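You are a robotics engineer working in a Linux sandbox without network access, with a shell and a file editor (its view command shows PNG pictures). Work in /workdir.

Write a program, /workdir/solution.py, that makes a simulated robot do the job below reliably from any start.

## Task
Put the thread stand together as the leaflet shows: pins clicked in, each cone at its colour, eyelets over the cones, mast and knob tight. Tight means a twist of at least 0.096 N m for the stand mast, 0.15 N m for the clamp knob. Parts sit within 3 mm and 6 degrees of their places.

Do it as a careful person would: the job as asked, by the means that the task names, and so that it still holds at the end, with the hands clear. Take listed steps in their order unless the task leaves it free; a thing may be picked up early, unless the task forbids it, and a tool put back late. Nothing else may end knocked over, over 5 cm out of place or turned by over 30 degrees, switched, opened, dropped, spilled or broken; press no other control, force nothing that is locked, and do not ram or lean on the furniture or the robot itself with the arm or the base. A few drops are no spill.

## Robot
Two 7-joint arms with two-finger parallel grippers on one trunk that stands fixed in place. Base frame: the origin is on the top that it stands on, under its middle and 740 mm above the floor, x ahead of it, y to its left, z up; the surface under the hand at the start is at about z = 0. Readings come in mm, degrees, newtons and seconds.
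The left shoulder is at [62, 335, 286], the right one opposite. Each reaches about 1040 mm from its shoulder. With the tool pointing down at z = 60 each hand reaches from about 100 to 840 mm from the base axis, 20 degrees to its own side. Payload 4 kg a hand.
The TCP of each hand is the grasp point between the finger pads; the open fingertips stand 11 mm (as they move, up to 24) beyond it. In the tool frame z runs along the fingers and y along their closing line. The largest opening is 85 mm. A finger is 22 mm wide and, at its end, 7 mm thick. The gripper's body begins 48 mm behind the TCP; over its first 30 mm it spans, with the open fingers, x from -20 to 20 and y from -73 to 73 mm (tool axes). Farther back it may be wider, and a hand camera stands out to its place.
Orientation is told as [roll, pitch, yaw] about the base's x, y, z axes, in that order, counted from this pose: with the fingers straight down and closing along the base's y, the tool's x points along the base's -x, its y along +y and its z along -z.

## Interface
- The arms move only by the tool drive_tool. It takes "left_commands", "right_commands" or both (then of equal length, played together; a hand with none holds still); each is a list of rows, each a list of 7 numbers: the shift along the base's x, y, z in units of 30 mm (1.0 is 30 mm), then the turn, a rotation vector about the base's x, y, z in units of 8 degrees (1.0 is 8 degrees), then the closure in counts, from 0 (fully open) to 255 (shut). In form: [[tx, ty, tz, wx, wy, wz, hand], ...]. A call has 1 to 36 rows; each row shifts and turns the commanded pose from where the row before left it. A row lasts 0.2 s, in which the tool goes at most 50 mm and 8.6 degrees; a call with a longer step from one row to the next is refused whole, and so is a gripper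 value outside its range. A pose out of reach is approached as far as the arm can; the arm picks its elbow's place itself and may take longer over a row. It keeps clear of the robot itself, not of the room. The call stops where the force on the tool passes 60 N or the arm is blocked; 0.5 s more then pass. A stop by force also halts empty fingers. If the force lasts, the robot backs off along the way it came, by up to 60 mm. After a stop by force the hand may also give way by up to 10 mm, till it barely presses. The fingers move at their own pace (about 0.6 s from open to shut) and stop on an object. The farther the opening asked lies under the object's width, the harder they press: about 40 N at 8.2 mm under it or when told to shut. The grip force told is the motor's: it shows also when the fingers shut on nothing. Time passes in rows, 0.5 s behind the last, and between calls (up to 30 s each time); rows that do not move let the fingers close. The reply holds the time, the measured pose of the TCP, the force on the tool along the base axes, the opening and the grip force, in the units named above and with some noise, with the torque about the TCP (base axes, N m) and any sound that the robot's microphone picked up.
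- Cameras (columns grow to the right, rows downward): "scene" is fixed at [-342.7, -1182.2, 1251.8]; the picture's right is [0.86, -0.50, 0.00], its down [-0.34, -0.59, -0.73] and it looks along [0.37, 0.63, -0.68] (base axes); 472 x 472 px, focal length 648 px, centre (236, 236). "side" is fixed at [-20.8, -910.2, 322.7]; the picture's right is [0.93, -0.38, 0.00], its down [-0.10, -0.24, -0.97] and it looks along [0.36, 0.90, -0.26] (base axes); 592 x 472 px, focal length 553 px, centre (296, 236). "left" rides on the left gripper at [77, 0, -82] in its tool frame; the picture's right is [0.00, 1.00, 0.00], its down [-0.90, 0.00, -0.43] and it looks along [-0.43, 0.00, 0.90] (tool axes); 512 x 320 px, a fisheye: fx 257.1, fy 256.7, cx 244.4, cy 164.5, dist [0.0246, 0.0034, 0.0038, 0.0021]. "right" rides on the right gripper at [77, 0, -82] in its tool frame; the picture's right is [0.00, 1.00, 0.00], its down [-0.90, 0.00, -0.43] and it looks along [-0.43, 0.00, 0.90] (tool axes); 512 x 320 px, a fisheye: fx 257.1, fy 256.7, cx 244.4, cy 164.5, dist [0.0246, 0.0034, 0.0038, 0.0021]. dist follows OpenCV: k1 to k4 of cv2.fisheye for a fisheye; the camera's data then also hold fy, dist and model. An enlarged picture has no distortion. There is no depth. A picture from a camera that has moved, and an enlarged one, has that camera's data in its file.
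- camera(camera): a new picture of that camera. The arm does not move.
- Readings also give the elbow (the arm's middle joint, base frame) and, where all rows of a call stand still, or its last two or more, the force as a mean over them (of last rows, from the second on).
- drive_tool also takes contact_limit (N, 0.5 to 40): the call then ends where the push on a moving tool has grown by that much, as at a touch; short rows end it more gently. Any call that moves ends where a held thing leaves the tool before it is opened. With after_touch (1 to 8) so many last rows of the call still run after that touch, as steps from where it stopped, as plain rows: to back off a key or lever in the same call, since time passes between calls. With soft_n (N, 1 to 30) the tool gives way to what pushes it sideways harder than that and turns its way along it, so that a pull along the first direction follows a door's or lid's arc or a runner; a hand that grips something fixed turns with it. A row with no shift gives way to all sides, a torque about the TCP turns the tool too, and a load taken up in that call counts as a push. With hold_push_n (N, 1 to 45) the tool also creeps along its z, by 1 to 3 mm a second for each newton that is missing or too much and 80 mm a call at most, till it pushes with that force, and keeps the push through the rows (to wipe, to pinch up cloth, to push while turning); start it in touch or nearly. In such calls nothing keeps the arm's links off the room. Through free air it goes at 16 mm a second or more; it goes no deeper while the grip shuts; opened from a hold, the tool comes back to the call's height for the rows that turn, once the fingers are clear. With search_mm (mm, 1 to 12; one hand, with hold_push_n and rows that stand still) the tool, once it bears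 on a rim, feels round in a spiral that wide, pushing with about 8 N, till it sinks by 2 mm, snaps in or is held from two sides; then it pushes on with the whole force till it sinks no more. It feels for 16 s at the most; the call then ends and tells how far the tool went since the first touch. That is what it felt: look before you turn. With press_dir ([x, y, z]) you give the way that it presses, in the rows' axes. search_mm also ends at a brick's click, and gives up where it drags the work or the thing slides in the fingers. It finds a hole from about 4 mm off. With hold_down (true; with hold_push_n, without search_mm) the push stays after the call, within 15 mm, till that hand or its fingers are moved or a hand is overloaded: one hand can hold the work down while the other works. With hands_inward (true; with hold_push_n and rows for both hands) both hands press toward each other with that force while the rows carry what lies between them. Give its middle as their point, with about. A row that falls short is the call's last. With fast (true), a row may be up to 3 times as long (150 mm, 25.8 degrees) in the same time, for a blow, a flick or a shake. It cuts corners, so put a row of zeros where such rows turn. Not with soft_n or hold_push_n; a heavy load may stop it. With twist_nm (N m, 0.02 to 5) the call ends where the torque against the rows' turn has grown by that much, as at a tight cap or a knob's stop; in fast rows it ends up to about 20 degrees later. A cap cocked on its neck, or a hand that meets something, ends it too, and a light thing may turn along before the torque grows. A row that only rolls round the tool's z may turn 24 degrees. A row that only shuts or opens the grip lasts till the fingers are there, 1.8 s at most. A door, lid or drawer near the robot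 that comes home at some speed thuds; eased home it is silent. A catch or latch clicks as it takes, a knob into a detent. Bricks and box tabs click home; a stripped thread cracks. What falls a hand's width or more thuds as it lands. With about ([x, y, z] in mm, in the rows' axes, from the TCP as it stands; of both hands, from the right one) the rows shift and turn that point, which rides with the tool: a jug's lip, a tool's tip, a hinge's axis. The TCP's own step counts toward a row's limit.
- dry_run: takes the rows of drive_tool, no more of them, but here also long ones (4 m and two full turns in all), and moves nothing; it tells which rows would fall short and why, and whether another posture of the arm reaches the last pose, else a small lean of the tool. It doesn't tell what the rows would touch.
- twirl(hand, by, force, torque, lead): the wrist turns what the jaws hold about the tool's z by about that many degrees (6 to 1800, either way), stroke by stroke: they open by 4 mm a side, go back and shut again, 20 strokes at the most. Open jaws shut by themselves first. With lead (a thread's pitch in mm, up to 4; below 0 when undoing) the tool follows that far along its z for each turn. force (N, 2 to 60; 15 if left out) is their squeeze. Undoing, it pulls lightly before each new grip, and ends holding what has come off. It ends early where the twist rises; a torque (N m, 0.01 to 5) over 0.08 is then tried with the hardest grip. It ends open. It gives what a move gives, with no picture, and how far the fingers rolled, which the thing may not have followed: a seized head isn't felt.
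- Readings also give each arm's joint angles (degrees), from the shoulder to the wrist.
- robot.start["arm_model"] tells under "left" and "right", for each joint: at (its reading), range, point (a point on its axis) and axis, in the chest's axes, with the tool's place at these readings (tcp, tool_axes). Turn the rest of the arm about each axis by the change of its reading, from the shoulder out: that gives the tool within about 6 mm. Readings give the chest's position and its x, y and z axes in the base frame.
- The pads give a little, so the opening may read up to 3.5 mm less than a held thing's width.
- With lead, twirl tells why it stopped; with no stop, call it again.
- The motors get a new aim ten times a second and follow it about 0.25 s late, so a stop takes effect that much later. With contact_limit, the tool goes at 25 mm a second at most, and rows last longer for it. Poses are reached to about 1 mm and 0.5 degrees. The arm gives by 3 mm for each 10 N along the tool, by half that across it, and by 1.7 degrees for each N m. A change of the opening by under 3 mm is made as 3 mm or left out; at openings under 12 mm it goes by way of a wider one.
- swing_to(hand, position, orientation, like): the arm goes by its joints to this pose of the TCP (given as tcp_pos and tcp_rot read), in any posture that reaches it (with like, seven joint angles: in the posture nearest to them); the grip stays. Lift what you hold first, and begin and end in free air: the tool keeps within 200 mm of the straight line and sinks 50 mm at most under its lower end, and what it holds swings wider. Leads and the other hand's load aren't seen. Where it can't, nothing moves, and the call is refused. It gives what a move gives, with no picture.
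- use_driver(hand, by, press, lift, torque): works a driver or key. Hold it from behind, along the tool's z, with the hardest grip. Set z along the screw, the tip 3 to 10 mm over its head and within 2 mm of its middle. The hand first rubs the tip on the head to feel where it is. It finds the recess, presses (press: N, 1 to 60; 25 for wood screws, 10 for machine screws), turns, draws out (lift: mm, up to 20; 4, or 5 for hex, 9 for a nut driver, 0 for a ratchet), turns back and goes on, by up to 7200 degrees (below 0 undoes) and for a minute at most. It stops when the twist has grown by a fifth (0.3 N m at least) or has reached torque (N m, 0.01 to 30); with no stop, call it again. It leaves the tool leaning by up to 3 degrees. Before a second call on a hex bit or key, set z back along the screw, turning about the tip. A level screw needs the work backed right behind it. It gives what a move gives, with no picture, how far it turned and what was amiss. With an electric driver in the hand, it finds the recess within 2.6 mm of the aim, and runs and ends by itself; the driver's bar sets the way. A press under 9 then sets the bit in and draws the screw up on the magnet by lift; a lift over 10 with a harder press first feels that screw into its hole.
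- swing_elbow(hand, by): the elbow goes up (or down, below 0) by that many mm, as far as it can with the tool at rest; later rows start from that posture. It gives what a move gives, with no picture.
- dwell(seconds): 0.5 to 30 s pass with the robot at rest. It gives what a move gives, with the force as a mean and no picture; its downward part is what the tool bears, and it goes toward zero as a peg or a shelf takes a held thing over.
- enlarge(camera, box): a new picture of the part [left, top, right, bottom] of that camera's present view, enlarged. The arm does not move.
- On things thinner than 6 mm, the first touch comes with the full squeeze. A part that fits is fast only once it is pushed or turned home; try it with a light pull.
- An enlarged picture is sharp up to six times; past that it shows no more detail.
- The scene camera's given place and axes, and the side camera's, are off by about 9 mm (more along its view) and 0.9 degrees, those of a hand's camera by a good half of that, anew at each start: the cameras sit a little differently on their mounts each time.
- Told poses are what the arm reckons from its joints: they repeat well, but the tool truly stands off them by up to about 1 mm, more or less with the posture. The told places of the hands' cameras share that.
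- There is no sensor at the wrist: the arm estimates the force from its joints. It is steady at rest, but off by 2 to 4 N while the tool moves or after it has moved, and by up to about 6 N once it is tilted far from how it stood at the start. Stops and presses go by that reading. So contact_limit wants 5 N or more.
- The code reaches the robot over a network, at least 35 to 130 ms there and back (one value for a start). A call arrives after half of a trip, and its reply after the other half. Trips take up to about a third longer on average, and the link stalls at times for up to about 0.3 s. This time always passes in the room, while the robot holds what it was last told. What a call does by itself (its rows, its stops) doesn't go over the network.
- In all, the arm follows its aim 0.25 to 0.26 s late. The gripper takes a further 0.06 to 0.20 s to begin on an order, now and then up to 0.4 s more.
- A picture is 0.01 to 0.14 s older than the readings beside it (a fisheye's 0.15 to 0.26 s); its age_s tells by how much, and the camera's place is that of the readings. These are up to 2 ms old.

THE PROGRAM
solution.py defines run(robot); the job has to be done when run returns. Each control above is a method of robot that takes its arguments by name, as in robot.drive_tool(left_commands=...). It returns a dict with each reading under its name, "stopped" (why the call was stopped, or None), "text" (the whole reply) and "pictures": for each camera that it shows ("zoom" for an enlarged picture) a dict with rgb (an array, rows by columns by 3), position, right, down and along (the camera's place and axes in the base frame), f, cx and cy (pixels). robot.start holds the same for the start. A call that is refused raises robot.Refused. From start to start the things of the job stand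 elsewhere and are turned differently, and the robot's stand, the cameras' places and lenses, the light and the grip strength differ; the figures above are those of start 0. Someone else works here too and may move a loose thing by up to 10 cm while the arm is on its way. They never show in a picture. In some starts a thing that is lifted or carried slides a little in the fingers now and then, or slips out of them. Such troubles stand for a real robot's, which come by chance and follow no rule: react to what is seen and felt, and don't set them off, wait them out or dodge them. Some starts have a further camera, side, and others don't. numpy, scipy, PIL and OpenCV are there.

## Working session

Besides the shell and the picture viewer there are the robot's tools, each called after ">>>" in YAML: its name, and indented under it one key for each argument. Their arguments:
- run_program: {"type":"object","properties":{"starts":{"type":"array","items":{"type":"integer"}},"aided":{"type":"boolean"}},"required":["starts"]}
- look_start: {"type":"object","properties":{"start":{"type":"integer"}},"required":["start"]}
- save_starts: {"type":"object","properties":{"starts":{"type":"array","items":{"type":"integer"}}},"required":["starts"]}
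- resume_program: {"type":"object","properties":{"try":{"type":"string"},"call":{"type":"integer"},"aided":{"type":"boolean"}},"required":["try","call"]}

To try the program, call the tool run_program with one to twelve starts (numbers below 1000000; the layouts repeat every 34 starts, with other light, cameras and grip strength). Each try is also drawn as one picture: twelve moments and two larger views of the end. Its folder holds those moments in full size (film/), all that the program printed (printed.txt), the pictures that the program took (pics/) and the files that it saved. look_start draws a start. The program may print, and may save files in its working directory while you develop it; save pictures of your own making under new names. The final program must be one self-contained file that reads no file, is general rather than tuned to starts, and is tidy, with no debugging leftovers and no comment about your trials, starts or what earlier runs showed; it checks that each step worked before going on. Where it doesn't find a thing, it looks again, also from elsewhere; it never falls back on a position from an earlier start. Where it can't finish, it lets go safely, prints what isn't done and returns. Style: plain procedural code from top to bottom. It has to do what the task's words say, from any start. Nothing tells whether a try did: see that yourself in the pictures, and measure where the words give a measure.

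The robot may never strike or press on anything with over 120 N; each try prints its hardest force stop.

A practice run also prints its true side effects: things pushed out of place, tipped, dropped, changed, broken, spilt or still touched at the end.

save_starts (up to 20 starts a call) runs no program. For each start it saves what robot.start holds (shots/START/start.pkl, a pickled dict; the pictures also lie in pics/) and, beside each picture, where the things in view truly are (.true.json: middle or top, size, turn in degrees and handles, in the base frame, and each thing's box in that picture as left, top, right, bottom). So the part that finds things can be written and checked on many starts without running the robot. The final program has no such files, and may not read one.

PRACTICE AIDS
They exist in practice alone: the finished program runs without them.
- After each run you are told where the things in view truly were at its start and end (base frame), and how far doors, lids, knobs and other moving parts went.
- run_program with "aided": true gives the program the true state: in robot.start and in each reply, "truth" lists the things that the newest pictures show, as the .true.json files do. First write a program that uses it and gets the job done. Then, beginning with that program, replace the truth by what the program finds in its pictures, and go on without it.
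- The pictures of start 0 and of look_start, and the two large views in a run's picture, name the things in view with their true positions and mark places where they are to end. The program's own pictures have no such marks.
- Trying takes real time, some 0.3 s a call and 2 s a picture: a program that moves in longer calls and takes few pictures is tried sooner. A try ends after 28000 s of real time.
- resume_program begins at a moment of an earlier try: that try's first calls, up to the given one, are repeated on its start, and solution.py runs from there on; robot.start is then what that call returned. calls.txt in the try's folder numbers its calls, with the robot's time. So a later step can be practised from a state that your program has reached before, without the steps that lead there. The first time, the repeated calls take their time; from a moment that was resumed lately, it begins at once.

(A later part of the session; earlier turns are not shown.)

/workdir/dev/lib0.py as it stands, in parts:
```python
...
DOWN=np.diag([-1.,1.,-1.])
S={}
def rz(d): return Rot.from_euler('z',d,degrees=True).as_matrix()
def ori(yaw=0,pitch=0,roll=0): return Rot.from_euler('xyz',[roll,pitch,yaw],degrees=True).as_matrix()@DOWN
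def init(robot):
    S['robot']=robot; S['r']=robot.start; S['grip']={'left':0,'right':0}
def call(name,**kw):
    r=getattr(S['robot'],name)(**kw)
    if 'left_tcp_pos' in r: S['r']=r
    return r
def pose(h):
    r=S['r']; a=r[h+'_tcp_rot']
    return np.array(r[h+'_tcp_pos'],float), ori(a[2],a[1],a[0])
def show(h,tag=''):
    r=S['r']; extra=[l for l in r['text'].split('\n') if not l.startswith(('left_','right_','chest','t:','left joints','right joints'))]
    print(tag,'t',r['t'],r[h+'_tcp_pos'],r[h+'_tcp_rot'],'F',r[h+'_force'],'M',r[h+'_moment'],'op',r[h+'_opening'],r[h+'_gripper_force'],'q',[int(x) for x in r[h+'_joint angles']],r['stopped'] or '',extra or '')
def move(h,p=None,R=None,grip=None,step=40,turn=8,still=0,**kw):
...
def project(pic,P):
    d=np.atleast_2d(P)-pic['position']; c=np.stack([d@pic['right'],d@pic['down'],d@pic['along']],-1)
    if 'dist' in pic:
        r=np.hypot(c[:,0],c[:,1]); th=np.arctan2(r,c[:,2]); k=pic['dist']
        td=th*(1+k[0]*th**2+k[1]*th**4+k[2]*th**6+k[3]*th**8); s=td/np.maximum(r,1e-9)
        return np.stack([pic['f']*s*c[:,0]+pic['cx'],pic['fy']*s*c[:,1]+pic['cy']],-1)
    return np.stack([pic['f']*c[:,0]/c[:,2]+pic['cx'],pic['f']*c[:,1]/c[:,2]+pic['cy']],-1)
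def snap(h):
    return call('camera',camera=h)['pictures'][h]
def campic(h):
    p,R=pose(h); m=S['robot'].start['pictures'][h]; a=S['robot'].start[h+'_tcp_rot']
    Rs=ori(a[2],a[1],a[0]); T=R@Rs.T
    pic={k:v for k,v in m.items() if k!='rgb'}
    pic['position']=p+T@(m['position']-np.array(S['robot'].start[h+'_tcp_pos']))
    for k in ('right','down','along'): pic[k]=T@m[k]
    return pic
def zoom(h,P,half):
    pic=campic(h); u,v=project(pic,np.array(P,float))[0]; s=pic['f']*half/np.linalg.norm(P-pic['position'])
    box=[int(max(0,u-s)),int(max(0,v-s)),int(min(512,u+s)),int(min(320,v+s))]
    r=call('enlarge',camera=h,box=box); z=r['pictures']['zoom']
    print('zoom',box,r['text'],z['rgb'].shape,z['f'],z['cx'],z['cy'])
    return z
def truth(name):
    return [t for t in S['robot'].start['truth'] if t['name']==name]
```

>>> run_program:
  starts: [2]
  aided: true

```text
start 2: the program ran to its end; ended at 20 s after 26 calls; force stops 0; side effects: none; picture: runs/004_start2/film.png
truly, at the start (base frame, mm): stand base middle [335.0, 80.0, 17.0], turned -90.0 degrees; felt pad middle [290.0, -293.0, 5.0], turned -124.0 degrees; cone insert middle [204.0, 188.0, 22.0], turned -39.0 degrees; thread cone middle [366.0, 535.0, 54.0], turned 103.0 degrees; felt pad middle [625.0, -297.0, 5.0], turned 156.0 degrees; cone insert middle [154.0, 277.0, 22.0], turned 62.0 degrees; thread cone middle [366.0, 306.0, 54.0], turned 84.0 degrees; felt pad middle [354.0, -183.0, 5.0], turned -168.0 degrees; cone insert middle [196.0, 123.0, 22.0], turned -46.0 degrees; thread cone middle [163.0, 434.0, 54.0], turned -14.0 degrees; felt pad middle [285.0, -439.0, 5.0], turned -68.0 degrees; cone insert middle [280.0, 294.0, 22.0], turned 51.0 degrees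; thread cone middle [476.0, 302.0, 54.0], turned 166.0 degrees; guide bar middle [470.0, 108.0, 5.0], turned -87.0 degrees; spool pin middle [495.0, -110.0, 56.0], turned 0.0 degrees; spool pin middle [495.0, -155.0, 56.0], turned 0.0 degrees
truly, at the end (base frame, mm): stand base middle [335.0, 80.0, 17.0], turned -90.0 degrees; felt pad middle [290.0, -293.0, 5.0], turned -124.0 degrees; cone insert middle [204.0, 188.0, 22.0], turned -39.0 degrees; thread cone middle [366.0, 535.0, 54.0], turned 103.0 degrees; felt pad middle [625.0, -297.0, 5.0], turned 156.0 degrees; cone insert middle [154.0, 277.0, 22.0], turned 62.0 degrees; thread cone middle [366.0, 306.0, 54.0], turned 84.0 degrees; felt pad middle [354.0, -183.0, 5.0], turned -168.0 degrees; cone insert middle [196.0, 123.0, 22.0], turned -46.0 degrees; thread cone middle [163.0, 434.0, 54.0], turned -14.0 degrees; felt pad middle [285.0, -439.0, 5.0], turned -68.0 degrees; cone insert middle [280.0, 294.0, 22.0], turned 51.0 degrees; thread cone middle [476.0, 302.0, 54.0], turned 166.0 degrees; guide bar middle [470.0, 108.0, 5.0], turned -87.0 degrees; spool pin middle [495.0, -110.0, 56.0], turned 0.0 degrees; spool pin middle [495.0, -155.0, 56.0], turned 0.0 degrees
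15.0, 0.0, 0.0] degrees about the base axes)', 'right hand would fall short': 'row 1 (row 1: joint 4 at its end (1 is at the shoulder); short by 141.0 mm and 0.0 degrees; no clear posture reaches the last pose from here; it does with the tool turned by [-15.0, 0.0, 0.0] degrees about the base axes)', 'truth': [{'name': 'stand base', 'centre': [335.0, 80.0, 17.0], 'size': [330.0, 116.0, 34.0], 'yaw': -90.0, 'tilt': 0, 'foot_top_z': [0.0, 34.0]}, {'name': 'felt pad', 'centre': [290.0, -293.0, 5.0], 'size': [58.0, 58.0, 9.0], 'yaw': -124.0, 'tilt': 0, 'foot_top_z': [0.0, 9.0]}, {'name': 'cone insert', 'centre': [204.0, 188.0, 22.0], 'size': [34.0, 34.0, 44.0], 'yaw': -39.0, 'tilt': 0, 'foot_top_z': [0.0, 44.0]}, {'name': 'thread cone', 'centre': [366.0, 535.0, 54.0], 'size': [56.0, 56.0, 108.0], 'yaw': 103.0, 'tilt': 0, 'foot_top_z': [0.0, 108.0]}, {'name': 'felt pad', 'centre': [625.0, -297.0, 5.0], 'size': [58.0, 58.0, 9.0], 'yaw': 156.0, 'tilt': 0, 'foot_top_z': [0.0, 9.0]}, {'name': 'cone insert', 'centre': [154.0, 277.0, 22.0], 'size': [34.0, 34.0, 44.0], 'yaw': 62.0, 'tilt': 0, 'foot_top_z': [0.0, 44.0]}, {'name': 'thread cone', 'centre': [366.0, 306.0, 54.0], 'size': [56.0, 56.0, 108.0], 'yaw': 84.0, 'tilt': 0, 'foot_top_z': [0.0, 108.0]}, {'name': 'felt pad', 'centre': [354.0, -183.0, 5.0], 'size': [58.0, 58.0, 9.0], 'yaw': -168.0, 'tilt': 0, 'foot_top_z': [0.0, 9.0]}, {'name': 'cone insert', 'centre': [196.0, 123.0, 22.0], 'size': [34.0, 34.0, 44.0], 'yaw': -46.0, 'tilt': 0, 'foot_top_z': [0.0, 44.0]}, {'name': 'thread cone', 'centre': [163.0, 434.0, 54.0], 'size': [56.0, 56.0, 108.0], 'yaw': -14.0, 'tilt': 0, 'foot_top_z': [0.0, 108.0]}, {'name': 'felt pad', 'centre': [285.0, -439.0, 5.0], 'size': [58.0, 58.0, 9.0], 'yaw': -68.0, 'tilt': 0, 'foot_top_z': [0.0, 9.0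]}, {'name': 'cone insert', 'centre': [280.0, 294.0, 22.0], 'size': [34.0, 34.0, 44.0], 'yaw': 51.0, 'tilt': 0, 'foot_top_z': [0.0, 44.0]}, {'name': 'thread cone', 'centre': [476.0, 302.0, 54.0], 'size': [56.0, 56.0, 108.0], 'yaw': 166.0, 'tilt': 0, 'foot_top_z': [0.0, 108.0]}, {'name': 'guide bar', 'centre': [470.0, 108.0, 5.0], 'size': [260.0, 78.0, 10.0], 'yaw': -87.0, 'tilt': 0, 'foot_top_z': [0.0, 10.0]}, {'name': 'spool pin', 'centre': [495.0, -110.0, 56.0], 'size': [8.0, 8.0, 100.0], 'yaw': 0.0, 'tilt': 0, 'foot_top_z': [6.0, 106.0]}, {'name': 'spool pin', 'centre': [495.0, -155.0, 56.0], 'size': [8.0, 8.0, 100.0], 'yaw': 0.0, 'tilt': 0, 'foot_top_z': [6.0, 106.0]}], 'pictures': {}}
```

```bash
cd /workdir; d=$(ls -d runs/* | tail -1); cat $d/printed.txt; ls $d/pics | grep png
```

```text
 t 3.1 [329.2, 330.2, 300.0] [0.0, 0.0, 0.2] F [-0.9, -2.3, 0.5] M [0.32, -0.13, -0.18] op 85.2 0.1 q [35, -6, 32, 112, 3, 72, 175]  
 t 5.3 [334.6, 79.8, 259.7] [0.1, -0.1, 0.0] F [-1.2, -0.1, -0.5] M [0.1, -0.2, -0.11] op 85.2 0.0 q [33, 32, -37, 78, 19, 75, 107]  
zoom [113, 0, 375, 241] 1.54 times; it has an f, cx and cy of its own (512, 512, 3) 396.6 256.7 350.6
 t 7.2 [335.3, 79.7, 130.6] [0.1, -0.1, 0.0] F [-1.1, -0.5, 1.7] M [0.27, -0.11, -0.1] op 85.2 0.0 q [35, 40, -34, 91, 25, 56, 102]  
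zoom [245, 99, 342, 196] 4.94 times; it has an f, cx and cy of its own (512, 512, 3) 1269.4 -3.3 347.3
zoom [220, 165, 268, 213] 7.43 times; it has an f, cx and cy of its own (512, 512, 3) 1910.0 259.1 71.2
 t 9.1 [470.0, 108.4, 109.6] [0.0, -0.1, 0.0] F [-0.5, -0.1, -0.1] M [0.15, 0.02, -0.12] op 85.2 0.1 q [32, 53, -32, 66, 27, 67, 115]  
zoom [180, 101, 307, 229] 3.84 times; it has an f, cx and cy of its own (512, 512, 3) 986.7 259.4 253.6
 t 12.2 [399.3, -200.4, 260.4] [0.0, -0.1, 0.0] F [-1.0, 0.9, 0.7] M [-0.01, -0.04, -0.07] op 85.2 0.1 q [-13, 14, -42, 102, 10, 66, 147]  
zoom [138, 93, 351, 306] 2.05 times; it has an f, cx and cy of its own (512, 512, 3) 526.0 255.4 164.8
zoom [98, 205, 199, 307] 3.74 times; it has an f, cx and cy of its own (512, 512, 3) 962.1 684.1 -154.5
 t 14.3 [353.4, -182.8, 100.2] [0.0, -0.1, 0.0] F [-0.7, 0.8, 0.6] M [0.07, 0.1, -0.08] op 85.2 0.0 q [0, 26, -34, 124, 26, 35, 126]  
zoom [190, 104, 298, 212] 4.60 times; it has an f, cx and cy of its own (512, 512, 3) 1181.5 257.8 287.4
 t 16.7 [279.6, 294.2, 140.4] [0.0, 0.0, 0.1] F [-0.7, -0.9, -1.5] M [0.18, -0.08, -0.08] op 85.2 0.0 q [35, 5, 28, 139, -4, 35, 176]  
zoom [199, 100, 286, 187] 5.72 times; it has an f, cx and cy of its own (512, 512, 3) 1470.2 267.4 380.9
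 t 18.2 [280.5, 294.3, 200.3] [0.0, 0.0, 0.1] F [0.3, -1.8, -0.8] M [0.38, 0.14, -0.15] op 85.2 0.0 q [37, -4, 26, 132, 2, 51, 167]  
 t 20.0 [366.8, 305.5, 200.0] [0.0, 0.0, 0.1] F [0.5, -0.2, 0.2] M [0.03, 0.05, -0.12] op 85.2 0.0 q [3, 8, -1, 119, 0, 52, 175]  
zoom [169, 60, 317, 208] 3.19 times; it has an f, cx and cy of its own (512, 512, 3) 820.3 260.8 364.9
{'stopped': None, 'text': 'right hand would fall short: row 1 (row 1: joint 4 at its end (1 is at the shoulder); short by 141.0 mm and 0.0 degrees; no clear posture reaches the last pose from here; it does with the tool turned by [-15.0, 0.0, 0.0] degrees about the base axes)', 'right hand would fall short': 'row 1 (row 1: joint 4 at its end (1 is at the shoulder); short by 141.0 mm and 0.0 degrees; no clear posture reaches the last pose from here; it does with the tool turned by [-15.0, 0.0, 0.0] degrees about the base axes)', 'truth': [{'name': 'stand base', 'centre': [335.0, 80.0, 17.0], 'size': [330.0, 116.0, 34.0], 'yaw': -90.0, 'tilt': 0, 'foot_top_z': [0.0, 34.0]}, {'name': 'felt pad', 'centre': [290.0, -293.0, 5.0], 'size': [58.0, 58.0, 9.0], 'yaw': -124.0, 'tilt': 0, 'foot_top_z': [0.0, 9.0]}, {'name': 'cone insert', 'centre': [204.0, 188.0, 22.0], 'size': [34.0, 34.0, 44.0], 'yaw': -39.0, 'tilt': 0, 'foot_top_z': [0.0, 44.0]}, {'name': 'thread cone', 'centre': [366.0, 535.0, 54.0], 'size': [56.0, 56.0, 108.0], 'yaw': 103.0, 'tilt': 0, 'foot_top_z': [0.0, 108.0]}, {'name': 'felt pad', 'centre': [625.0, -297.0, 5.0], 'size': [58.0, 58.0, 9.0], 'yaw': 156.0, 'tilt': 0, 'foot_top_z': [0.0, 9.0]}, {'name': 'cone insert', 'centre': [154.0, 277.0, 22.0], 'size': [34.0, 34.0, 44.0], 'yaw': 62.0, 'tilt': 0, 'foot_top_z': [0.0, 44.0]}, {'name': 'thread cone', 'centre': [366.0, 306.0, 54.0], 'size': [56.0, 56.0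, 108.0], 'yaw': 84.0, 'tilt': 0, 'foot_top_z': [0.0, 108.0]}, {'name': 'felt pad', 'centre': [354.0, -183.0, 5.0], 'size': [58.0, 58.0, 9.0], 'yaw': -168.0, 'tilt': 0, 'foot_top_z': [0.0, 9.0]}, {'name': 'cone insert', 'centre': [196.0, 123.0, 22.0], 'size': [34.0, 34.0, 44.0], 'yaw': -46.0, 'tilt': 0, 'foot_top_z': [0.0, 44.0]}, {'name': 'thread cone', 'centre': [163.0, 434.0, 54.0], 'size': [56.0, 56.0, 108.0], 'yaw': -14.0, 'tilt': 0, 'foot_top_z': [0.0, 108.0]}, {'name': 'felt pad', 'centre': [285.0, -439.0, 5.0], 'size': [58.0, 58.0, 9.0], 'yaw': -68.0, 'tilt': 0, 'foot_top_z': [0.0, 9.0]}, {'name': 'cone insert', 'centre': [280.0, 294.0, 22.0], 'size': [34.0, 34.0, 44.0], 'yaw': 51.0, 'tilt': 0, 'foot_top_z': [0.0, 44.0]}, {'name': 'thread cone', 'centre': [476.0, 302.0, 54.0], 'size': [56.0, 56.0, 108.0], 'yaw': 166.0, 'tilt': 0, 'foot_top_z': [0.0, 108.0]}, {'name': 'guide bar', 'centre': [470.0, 108.0, 5.0], 'size': [260.0, 78.0, 10.0], 'yaw': -87.0, 'tilt': 0, 'foot_top_z': [0.0, 10.0]}, {'name': 'spool pin', 'centre': [495.0, -110.0, 56.0], 'size': [8.0, 8.0, 100.0], 'yaw': 0.0, 'tilt': 0, 'foot_top_z': [6.0, 106.0]}, {'name': 'spool pin', 'centre': [495.0, -155.0, 56.0], 'size': [8.0, 8.0, 100.0], 'yaw': 0.0, 'tilt': 0, 'foot_top_z': [6.0, 106.0]}], 'pictures': {}}
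000_left.png
000_right.png
000_scene.png
000_side.png
004_right.png
005_zoom.png
007_right.png
008_zoom.png
009_zoom.png
011_right.png
012_zoom.png
015_right.png
016_zoom.png
017_zoom.png
019_right.png
020_zoom.png
022_left.png
023_zoom.png
027_left.png
028_zoom.png
```

```bash
cd /workdir; cat > dev/mont.py <<'E'
import sys,cv2,numpy as np,glob
# usage: mont.py out cols cell files...
out,cols,cell=sys.argv[1],int(sys.argv[2]),int(sys.argv[3]); fs=sys.argv[4:]
ims=[]
for f in fs:
    m=cv2.imread(f); s=cell/m.shape[1]
    m=cv2.resize(m,None,fx=s,fy=s,interpolation=cv2.INTER_AREA if s<1 else cv2.INTER_CUBIC)[:,:cell]
    m=np.pad(m,((0,0),(0,cell-m.shape[1]),(0,0)))
    cv2.putText(m,f.split('/')[-1][:-4],(3,14),0,0.45,(0,255,255),1); ims.append(m)
while len(ims)%cols: ims.append(ims[-1]*0)
rows=[]
for i in range(0,len(ims),cols):
    H=max(m.shape[0] for m in ims[i:i+cols])
    rows.append(np.hstack([np.pad(m,((0,H-m.shape[0]),(0,0),(0,0))) for m in ims[i:i+cols]]))
cv2.imwrite(out,np.vstack(rows))
E
python3 dev/mont.py tmp/m.png 3 512 runs/004_start2/pics/*zoom.png
```

```text
(no output)
```

View /workdir/tmp/m.png

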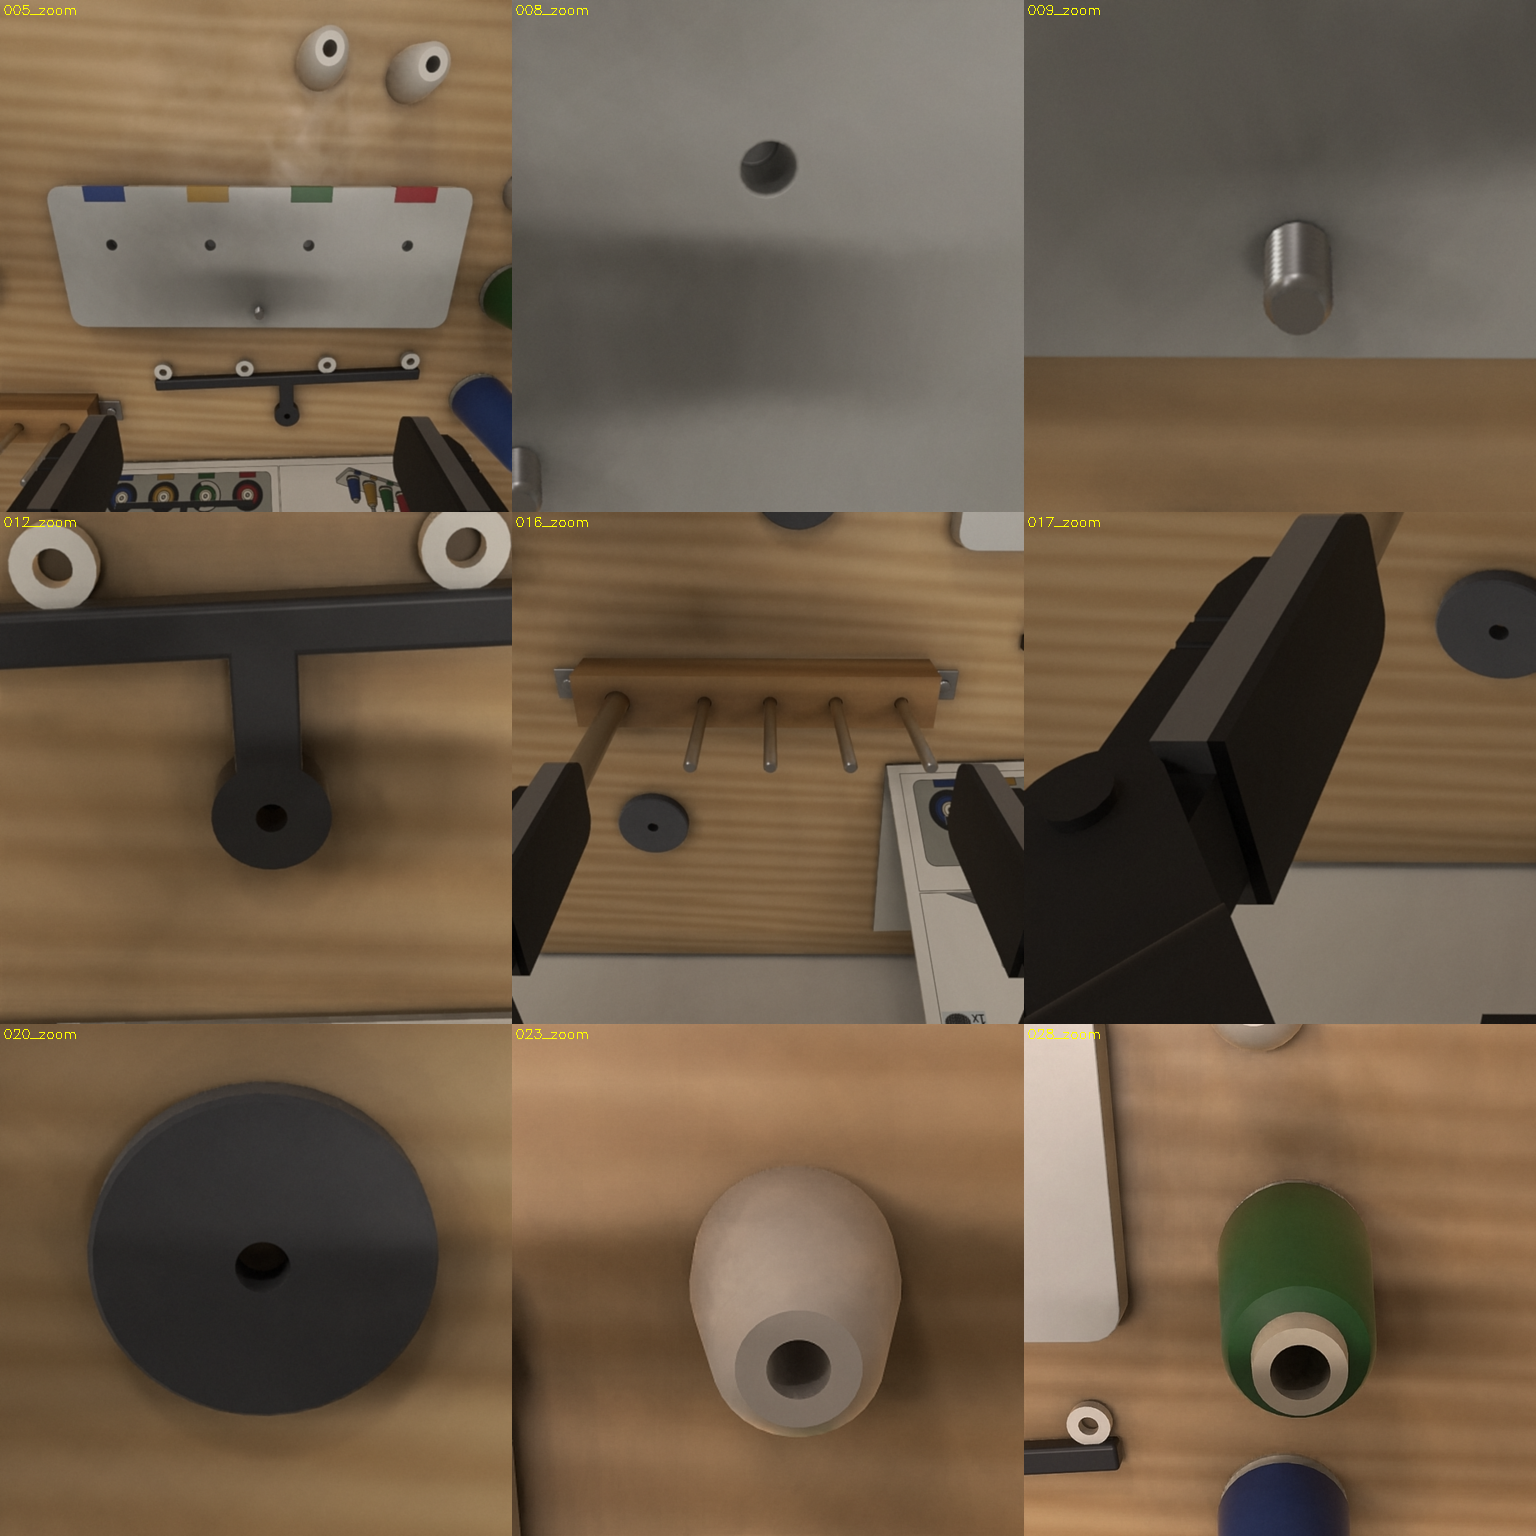

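```bash
cd /workdir; cat >> dev/lib0.py <<'E'
def fzoom(cam,P,half):
    pic=S['robot'].start['pictures'][cam]; u,v=project(pic,np.array(P,float))[0]; s=pic['f']*half/np.linalg.norm(P-pic['position'])
    H,W=pic['rgb'].shape[:2]
    return call('enlarge',camera=cam,box=[int(max(0,u-s)),int(max(0,v-s)),int(min(W,u+s)),int(min(H,v+s))])['pictures']['zoom']
E
cat > dev/e2.py <<'E'
def run(robot):
    init(robot)
    A=np.array
    move('right',[380,-400,260],still=2)
    move('right',[380,-400,260],ori(0,-60),still=2); show('right')
    zoom('right',A([495,-400,130]),130)
    zoom('right',A([495,-400,200]),45)
    move('right',[380,-400,160],ori(0,-55),still=2); show('right')
    snap('right')
    move('right',[380,-440,200],ori(0,0),still=2); show('right')
    fzoom('side',A([380,-440,280]),150)
    move('right',[380,-440,200],ori(68,0),grip=255,still=2); show('right')
    fzoom('side',A([380,-440,280]),150)
    move('right',[380,-440,200],ori(-22,0),grip=128,still=2); show('right')
    fzoom('side',A([380,-440,280]),150)
    fzoom('side',A([430,-480,10]),40)
    move('left',[330,330,260],ori(0,-50),still=2); show('left')
    move('left',[380,330,140],ori(0,-50),still=2); show('left')
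    zoom('left',A([464,321,22]),35)
    zoom('left',A([425,405,54]),70)
    zoom('left',A([564,153,54]),70)
    for g in (0,30,60,90,120,150,180,200,220,230,255):
        move('right',grip=g,still=3); print(g,S['r']['right_opening'],end='; ')
E
cat dev/lib0.py dev/e2.py > solution.py
```

```text
(no output)
```

>>> run_program:
  starts: [0]

```text
start 0: the program ran to its end; ended at 33 s after 29 calls; force stops 0; side effects: none; picture: runs/005_start0/film.png
truly, at the start (base frame, mm): stand base middle [216.0, 14.0, 17.0], turned 52.0 degrees; felt pad middle [388.0, -282.0, 5.0], turned -48.0 degrees; cone insert middle [240.0, 320.0, 22.0], turned 89.0 degrees; thread cone middle [425.0, 405.0, 54.0], turned -7.0 degrees; felt pad middle [217.0, -375.0, 5.0], turned -36.0 degrees; cone insert middle [210.0, 241.0, 22.0], turned -120.0 degrees; thread cone middle [564.0, 153.0, 54.0], turned 84.0 degrees; felt pad middle [211.0, -244.0, 5.0], turned -50.0 degrees; cone insert middle [464.0, 321.0, 22.0], turned 19.0 degrees; thread cone middle [256.0, 397.0, 54.0], turned -129.0 degrees; felt pad middle [330.0, -455.0, 5.0], turned 40.0 degrees; cone insert middle [537.0, 298.0, 22.0], turned -7.0 degrees; thread cone middle [446.0, 186.0, 54.0], turned 76.0 degrees; guide bar middle [460.0, -2.0, 5.0], turned -94.0 degrees; spool pin middle [495.0, -210.0, 56.0], turned 0.0 degrees; spool pin middle [495.0, -255.0, 56.0], turned 0.0 degrees
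truly, at the end (base frame, mm): stand base middle [216.0, 14.0, 17.0], turned 52.0 degrees; felt pad middle [388.0, -282.0, 5.0], turned -48.0 degrees; cone insert middle [240.0, 320.0, 22.0], turned 89.0 degrees; thread cone middle [425.0, 405.0, 54.0], turned -7.0 degrees; felt pad middle [217.0, -375.0, 5.0], turned -36.0 degrees; cone insert middle [210.0, 241.0, 22.0], turned -120.0 degrees; thread cone middle [564.0, 153.0, 54.0], turned 84.0 degrees; felt pad middle [211.0, -244.0, 5.0], turned -50.0 degrees; cone insert middle [464.0, 321.0, 22.0], turned 19.0 degrees; thread cone middle [256.0, 397.0, 54.0], turned -129.0 degrees; felt pad middle [330.0, -455.0, 5.0], turned 40.0 degrees; cone insert middle [537.0, 298.0, 22.0], turned -7.0 degrees; thread cone middle [446.0, 186.0, 54.0], turned 76.0 degrees; guide bar middle [460.0, -2.0, 5.0], turned -94.0 degrees; spool pin middle [495.0, -210.0, 56.0], turned 0.0 degrees; spool pin middle [495.0, -255.0, 56.0], turned 0.0 degrees
 t 4.2 [381.0, -399.8, 261.1] [0.1, -43.7, -0.1] F [-0.4, -1.0, 1.6] M [0.07, -0.17, 0.11] op 85.2 0.0 q [-122, 35, -125, 145, 73, 26, 123]  ['right hand out of reach, approached as far as the arm can: row 7 (row 7: joint 4 at its end (1 is at the shoulder); short by 1.0 mm and 7.0 degrees)']
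zoom [117, 0, 370, 244] 1.61 times; it has an f, cx and cy of its own (512, 512, 3) 413.6 257.9 351.0
zoom [194, 134, 292, 232] 5.05 times; it has an f, cx and cy of its own (512, 512, 3) 1299.6 263.1 157.7
 t 5.1 [382.0, -400.7, 260.0] [0.0, -43.6, -0.1] F [-0.6, -1.2, 1.3] M [0.1, -0.25, 0.17] op 85.2 0.1 q [-122, 35, -124, 145, 74, 26, 123]  ['right hand out of reach, approached as far as the arm can: row 1 (row 1: joint 4 at its end (1 is at the shoulder); short by 33.0 mm and 4.0 degrees)']
 t 7.3 [379.5, -439.8, 200.4] [0.2, 0.0, 0.2] F [0.8, 1.0, -0.2] M [-0.26, 0.04, -0.17] op 85.2 0.0 q [-74, 41, -87, 113, 43, 71, 150]  
 t 9.7 [380.4, -438.8, 200.2] [0.1, -0.2, 60.0] F [-0.1, 0.3, 0.9] M [-0.26, -0.07, -0.07] op 0.0 28.6 q [-58, 80, -125, 113, 64, 117, 175]  ['right hand out of reach, approached as far as the arm can: row 9 (row 9: joint 6, 7 at its end (1 is at the shoulder); short by 1.0 mm and 8.0 degrees)']
 t 12.9 [379.8, -439.9, 200.3] [0.0, 0.0, -21.9] F [0.7, 1.3, 1.5] M [-0.32, -0.11, 0.04] op 42.0 0.2 q [-69, 61, -106, 113, 57, 92, 109]  
 t 14.8 [336.3, 285.7, 276.5] [-0.3, -40.6, 0.1] F [-1.6, 2.3, -1.4] M [0.05, -0.11, -0.15] op 85.2 0.1 q [14, -27, -6, 145, 25, 25, 139]  ['left hand out of reach, approached as far as the arm can: row 6 (row 6: joint 4 at its end (1 is at the shoulder); short by 12.0 mm and 2.0 degrees)']
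 t 15.6 [336.3, 285.7, 276.7] [-0.1, -40.6, 0.1] F [-1.8, 1.9, -1.4] M [0.09, -0.14, -0.14] op 85.2 0.1 q [14, -27, -7, 145, 25, 25, 139]  ['left hand out of reach, approached as far as the arm can: row 1 (row 1: joint 4 at its end (1 is at the shoulder); short by 37.0 mm and 2.0 degrees)']
zoom [246, 30, 296, 80] 7.43 times; it has an f, cx and cy of its own (512, 512, 3) 1910.0 37.4 1135.6
zoom [289, 0, 398, 108] 3.22 times; it has an f, cx and cy of its own (512, 512, 3) 826.8 -143.2 698.5
zoom [122, 75, 205, 158] 5.24 times; it has an f, cx and cy of its own (512, 512, 3) 1348.4 720.1 536.7
0 85.2; 30 75.1; 60 65.3; 90 55.2; 120 45.1; 150 35.3; 180 25.2; 200 18.0; 220 12.0; 230 7.9; 255 0.0;
```

```bash
cd /workdir; d=$(ls -d runs/* | tail -1); python3 dev/mont.py tmp/m.png 4 480 $d/pics/0[0-9][1-9]*.png $d/pics/0[1-9]0*.png; ls $d/pics | grep png
```

```text
000_left.png
000_right.png
000_scene.png
000_side.png
003_zoom.png
004_zoom.png
007_right.png
009_zoom.png
011_zoom.png
014_zoom.png
015_zoom.png
018_zoom.png
019_zoom.png
020_zoom.png
```

View /workdir/tmp/m.png

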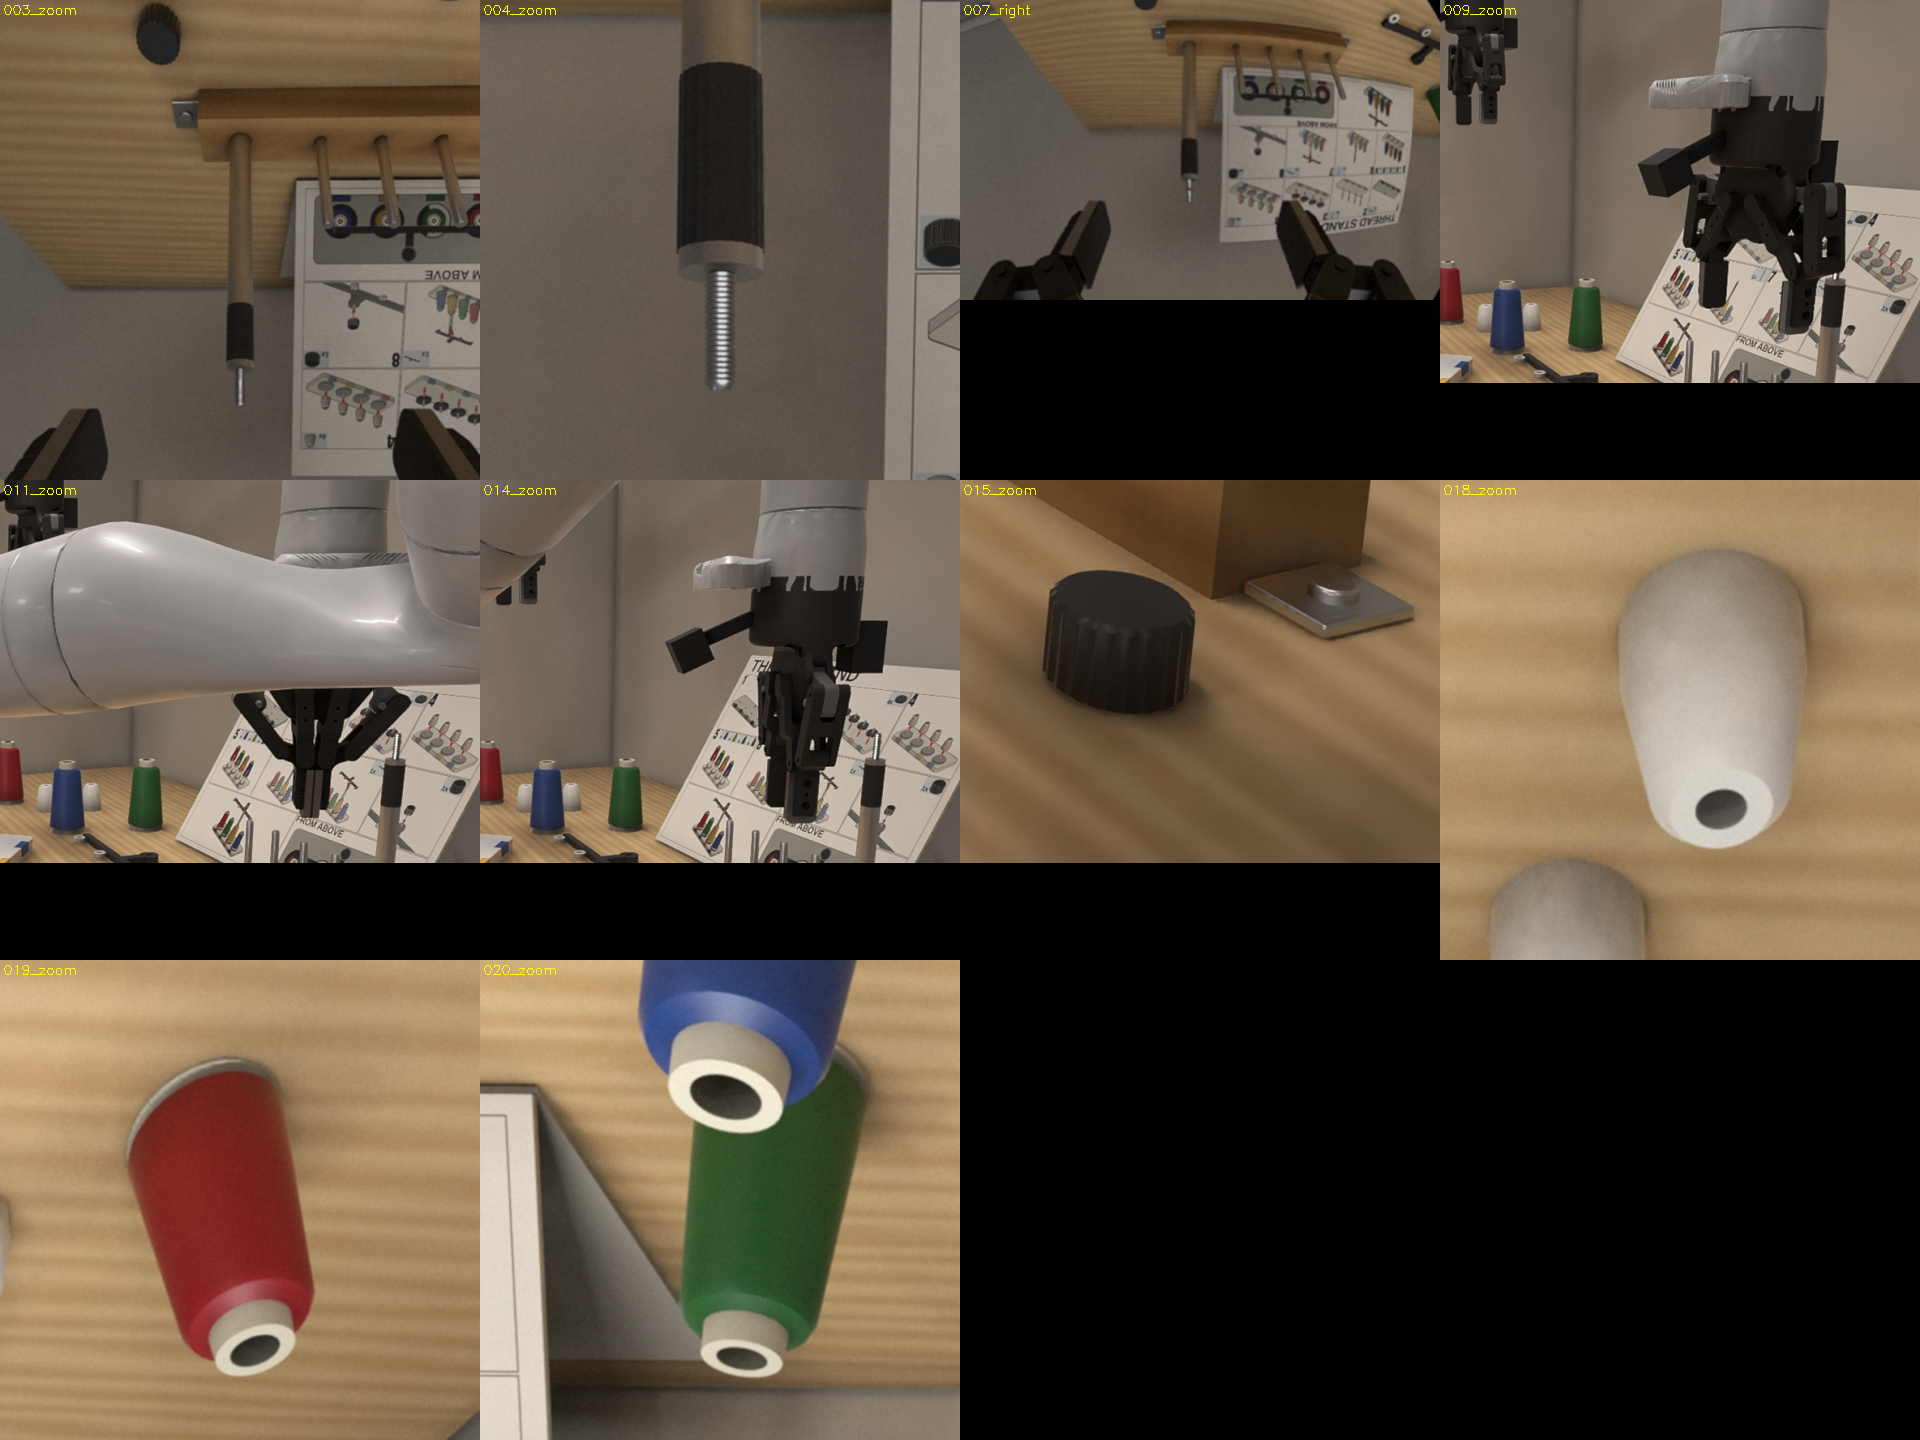

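```bash
cd /workdir; cat > dev/lib1.py <<'E'
def joints(h): return np.array(S['r'][h+'_joint angles'],float)
def fk(h,q):
    m=S['robot'].start['arm_model'][h]; R=np.eye(3); t=np.array(S['robot'].start['chest position'],float)
    pts=[];axs=[]
    for i in range(7):
        a=np.array(m['axis'][i]); a=a/np.linalg.norm(a); p=np.array(m['point'][i])
        pts.append(R@p+t); axs.append(R@a)
        Q=cv2.Rodrigues(a*np.radians(q[i]-m['at'][i]))[0]
        t=t+R@(p-Q@p); R=R@Q
    return R@np.array(m['tcp'])+t, R@np.array(m['tool_axes']).T, np.array(pts), np.array(axs)
def ik(h,p,R,q3=0.):
    sh=np.array([60,330 if h=='left' else -330]); w=p-R[:,2]*310; d=w[:2]-sh
    az=np.degrees(np.arctan2(d[1],d[0])); sg=-1 if h=='left' else 1
    q=np.array([sg*az,20,q3,95,0,65,0.]); free=[0,1,3,4,5,6]
    _,R1,_,ax=fk(h,q); q[6]=np.degrees(np.arctan2(np.cross(R1[:,0],R[:,0])@ax[6],R1[:,0]@R[:,0]))
    for it in range(40):
        p1,R1,pts,ax=fk(h,q); e=np.r_[p-p1,300*Rot.from_matrix(R@R1.T).as_rotvec()]
        if np.linalg.norm(e)<0.3: break
        J=np.vstack([np.cross(ax,p1-pts).T,300*ax.T])[:,free]
        dq=np.degrees(np.linalg.solve(J.T@J+100*np.eye(6),J.T@e)); q[free]+=dq*min(1,25/np.abs(dq).max())
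    else: return None
    q=(q+180)%360-180; rg=np.array(S['robot'].start['arm_model'][h]['range'])
    return q if np.all((q>rg[:,0]+1)&(q<rg[:,1]-1)) else None
def rpy(R): return [float(x) for x in Rot.from_matrix(R@DOWN).as_euler('xyz',degrees=True)]
def swing(h,p,R):
    p=np.array(p,float); q=ik(h,p,R)
    if q is None: print('no ik',h,p,rpy(R)); return False
    try: call('swing_to',hand=h,position=[float(x) for x in p],orientation=rpy(R),like=[float(x) for x in q])
    except S['robot'].Refused as e: print('refused',e); return False
    return True
LOG=[]
def keep(h,pic,tag=''):
    LOG.append(dict(h=h,pic=pic,pose=pose(h),q=joints(h),tag=tag,op=S['r'][h+'_opening']))
def zoomq(h,P,half):
    pic=campic(h); u,v=project(pic,np.array(P,float))[0]; s=pic['f']*half/np.linalg.norm(P-pic['position'])
    box=[int(max(0,u-s)),int(max(0,v-s)),int(min(512,u+s)),int(min(320,v+s))]
    return call('enlarge',camera=h,box=box)['pictures']['zoom']
import sys
def quiet(): sys.stdout=open('log.txt','w',buffering=1)
E
cat > dev/e3.py <<'E'
def run(robot):
    init(robot); quiet(); A=np.array
    b=A(truth('stand base')[0]['centre'])+[0,0,3]
    for h,park in (('right',[300,450,380]),('left',[300,-450,380])):
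        o='left' if h=='right' else 'right'
        move(o,pose(o)[0]*[1,1,0]+[0,0,400]); move(h,pose(h)[0]*[1,1,0]+[0,0,400])
        swing(o,park,ori(180)); show(o,'park')
        az=56 if h=='right' else -42
        swing(h,[b[0],b[1],380],ori(az+180)); show(h,'sw')
        for yaw,z,pit,dx in ((180,260,0,0),(180,140,0,0),(90,200,0,0),(270,200,0,0),(0,200,0,0),(180,200,20,0),(180,200,-15,0)):
            R=rz(yaw)@ori(0,-pit)
            p=b+[0,0,z-20]; p=b-R[:,2]*(z-20)
            q=ik(h,p,R); print('ik',None if q is None else q.round())
            if q is None: continue
            cur=pose(h)[1]; dq=q[6]-joints(h)[6]
            if abs(dq)>150:
                qm=joints(h)*0.5+q*0.5; pm,Rm=fk(h,qm)[:2]; move(h,p,Rm)
            move(h,p,R,still=3); show(h)
            print('  fk err',(fk(h,joints(h))[0]-pose(h)[0]).round(1), 'pose err',(pose(h)[0]-p).round(1))
            keep(h,snap(h),'full'); keep(h,zoomq(h,b,150),'base')
            for y in (-108,-36,36,108):
                P=b+[-14,y,0]; u,v=project(campic(h),P)[0]
                if 30<u<480 and 30<v<290: keep(h,zoomq(h,P,35),'hole')
        move(h,[b[0],b[1],380],ori(az+180))
    pickle.dump(LOG,open('cal.pkl','wb'))
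E
cat dev/lib0.py dev/lib1.py dev/e3.py > solution.py
```

```text
(no output)
```

>>> run_program:
  starts: [2]
  aided: true

```text
start 2: the program ran to its end; ended at 98 s after 107 calls; force stops 0; side effects: none; picture: runs/006_start2/film.png
truly, at the start (base frame, mm): stand base middle [335.0, 80.0, 17.0], turned -90.0 degrees; felt pad middle [290.0, -293.0, 5.0], turned -124.0 degrees; cone insert middle [204.0, 188.0, 22.0], turned -39.0 degrees; thread cone middle [366.0, 535.0, 54.0], turned 103.0 degrees; felt pad middle [625.0, -297.0, 5.0], turned 156.0 degrees; cone insert middle [154.0, 277.0, 22.0], turned 62.0 degrees; thread cone middle [366.0, 306.0, 54.0], turned 84.0 degrees; felt pad middle [354.0, -183.0, 5.0], turned -168.0 degrees; cone insert middle [196.0, 123.0, 22.0], turned -46.0 degrees; thread cone middle [163.0, 434.0, 54.0], turned -14.0 degrees; felt pad middle [285.0, -439.0, 5.0], turned -68.0 degrees; cone insert middle [280.0, 294.0, 22.0], turned 51.0 degrees; thread cone middle [476.0, 302.0, 54.0], turned 166.0 degrees; guide bar middle [470.0, 108.0, 5.0], turned -87.0 degrees; spool pin middle [495.0, -110.0, 56.0], turned 0.0 degrees; spool pin middle [495.0, -155.0, 56.0], turned 0.0 degrees
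truly, at the end (base frame, mm): stand base middle [335.0, 80.0, 17.0], turned -90.0 degrees; felt pad middle [290.0, -293.0, 5.0], turned -124.0 degrees; cone insert middle [204.0, 188.0, 22.0], turned -39.0 degrees; thread cone middle [366.0, 535.0, 54.0], turned 103.0 degrees; felt pad middle [625.0, -297.0, 5.0], turned 156.0 degrees; cone insert middle [154.0, 277.0, 22.0], turned 62.0 degrees; thread cone middle [366.0, 306.0, 54.0], turned 84.0 degrees; felt pad middle [354.0, -183.0, 5.0], turned -168.0 degrees; cone insert middle [196.0, 123.0, 22.0], turned -46.0 degrees; thread cone middle [163.0, 434.0, 54.0], turned -14.0 degrees; felt pad middle [285.0, -439.0, 5.0], turned -68.0 degrees; cone insert middle [280.0, 294.0, 22.0], turned 51.0 degrees; thread cone middle [476.0, 302.0, 54.0], turned 166.0 degrees; guide bar middle [470.0, 108.0, 5.0], turned -87.0 degrees; spool pin middle [495.0, -110.0, 56.0], turned 0.0 degrees; spool pin middle [495.0, -155.0, 56.0], turned 0.0 degrees
```

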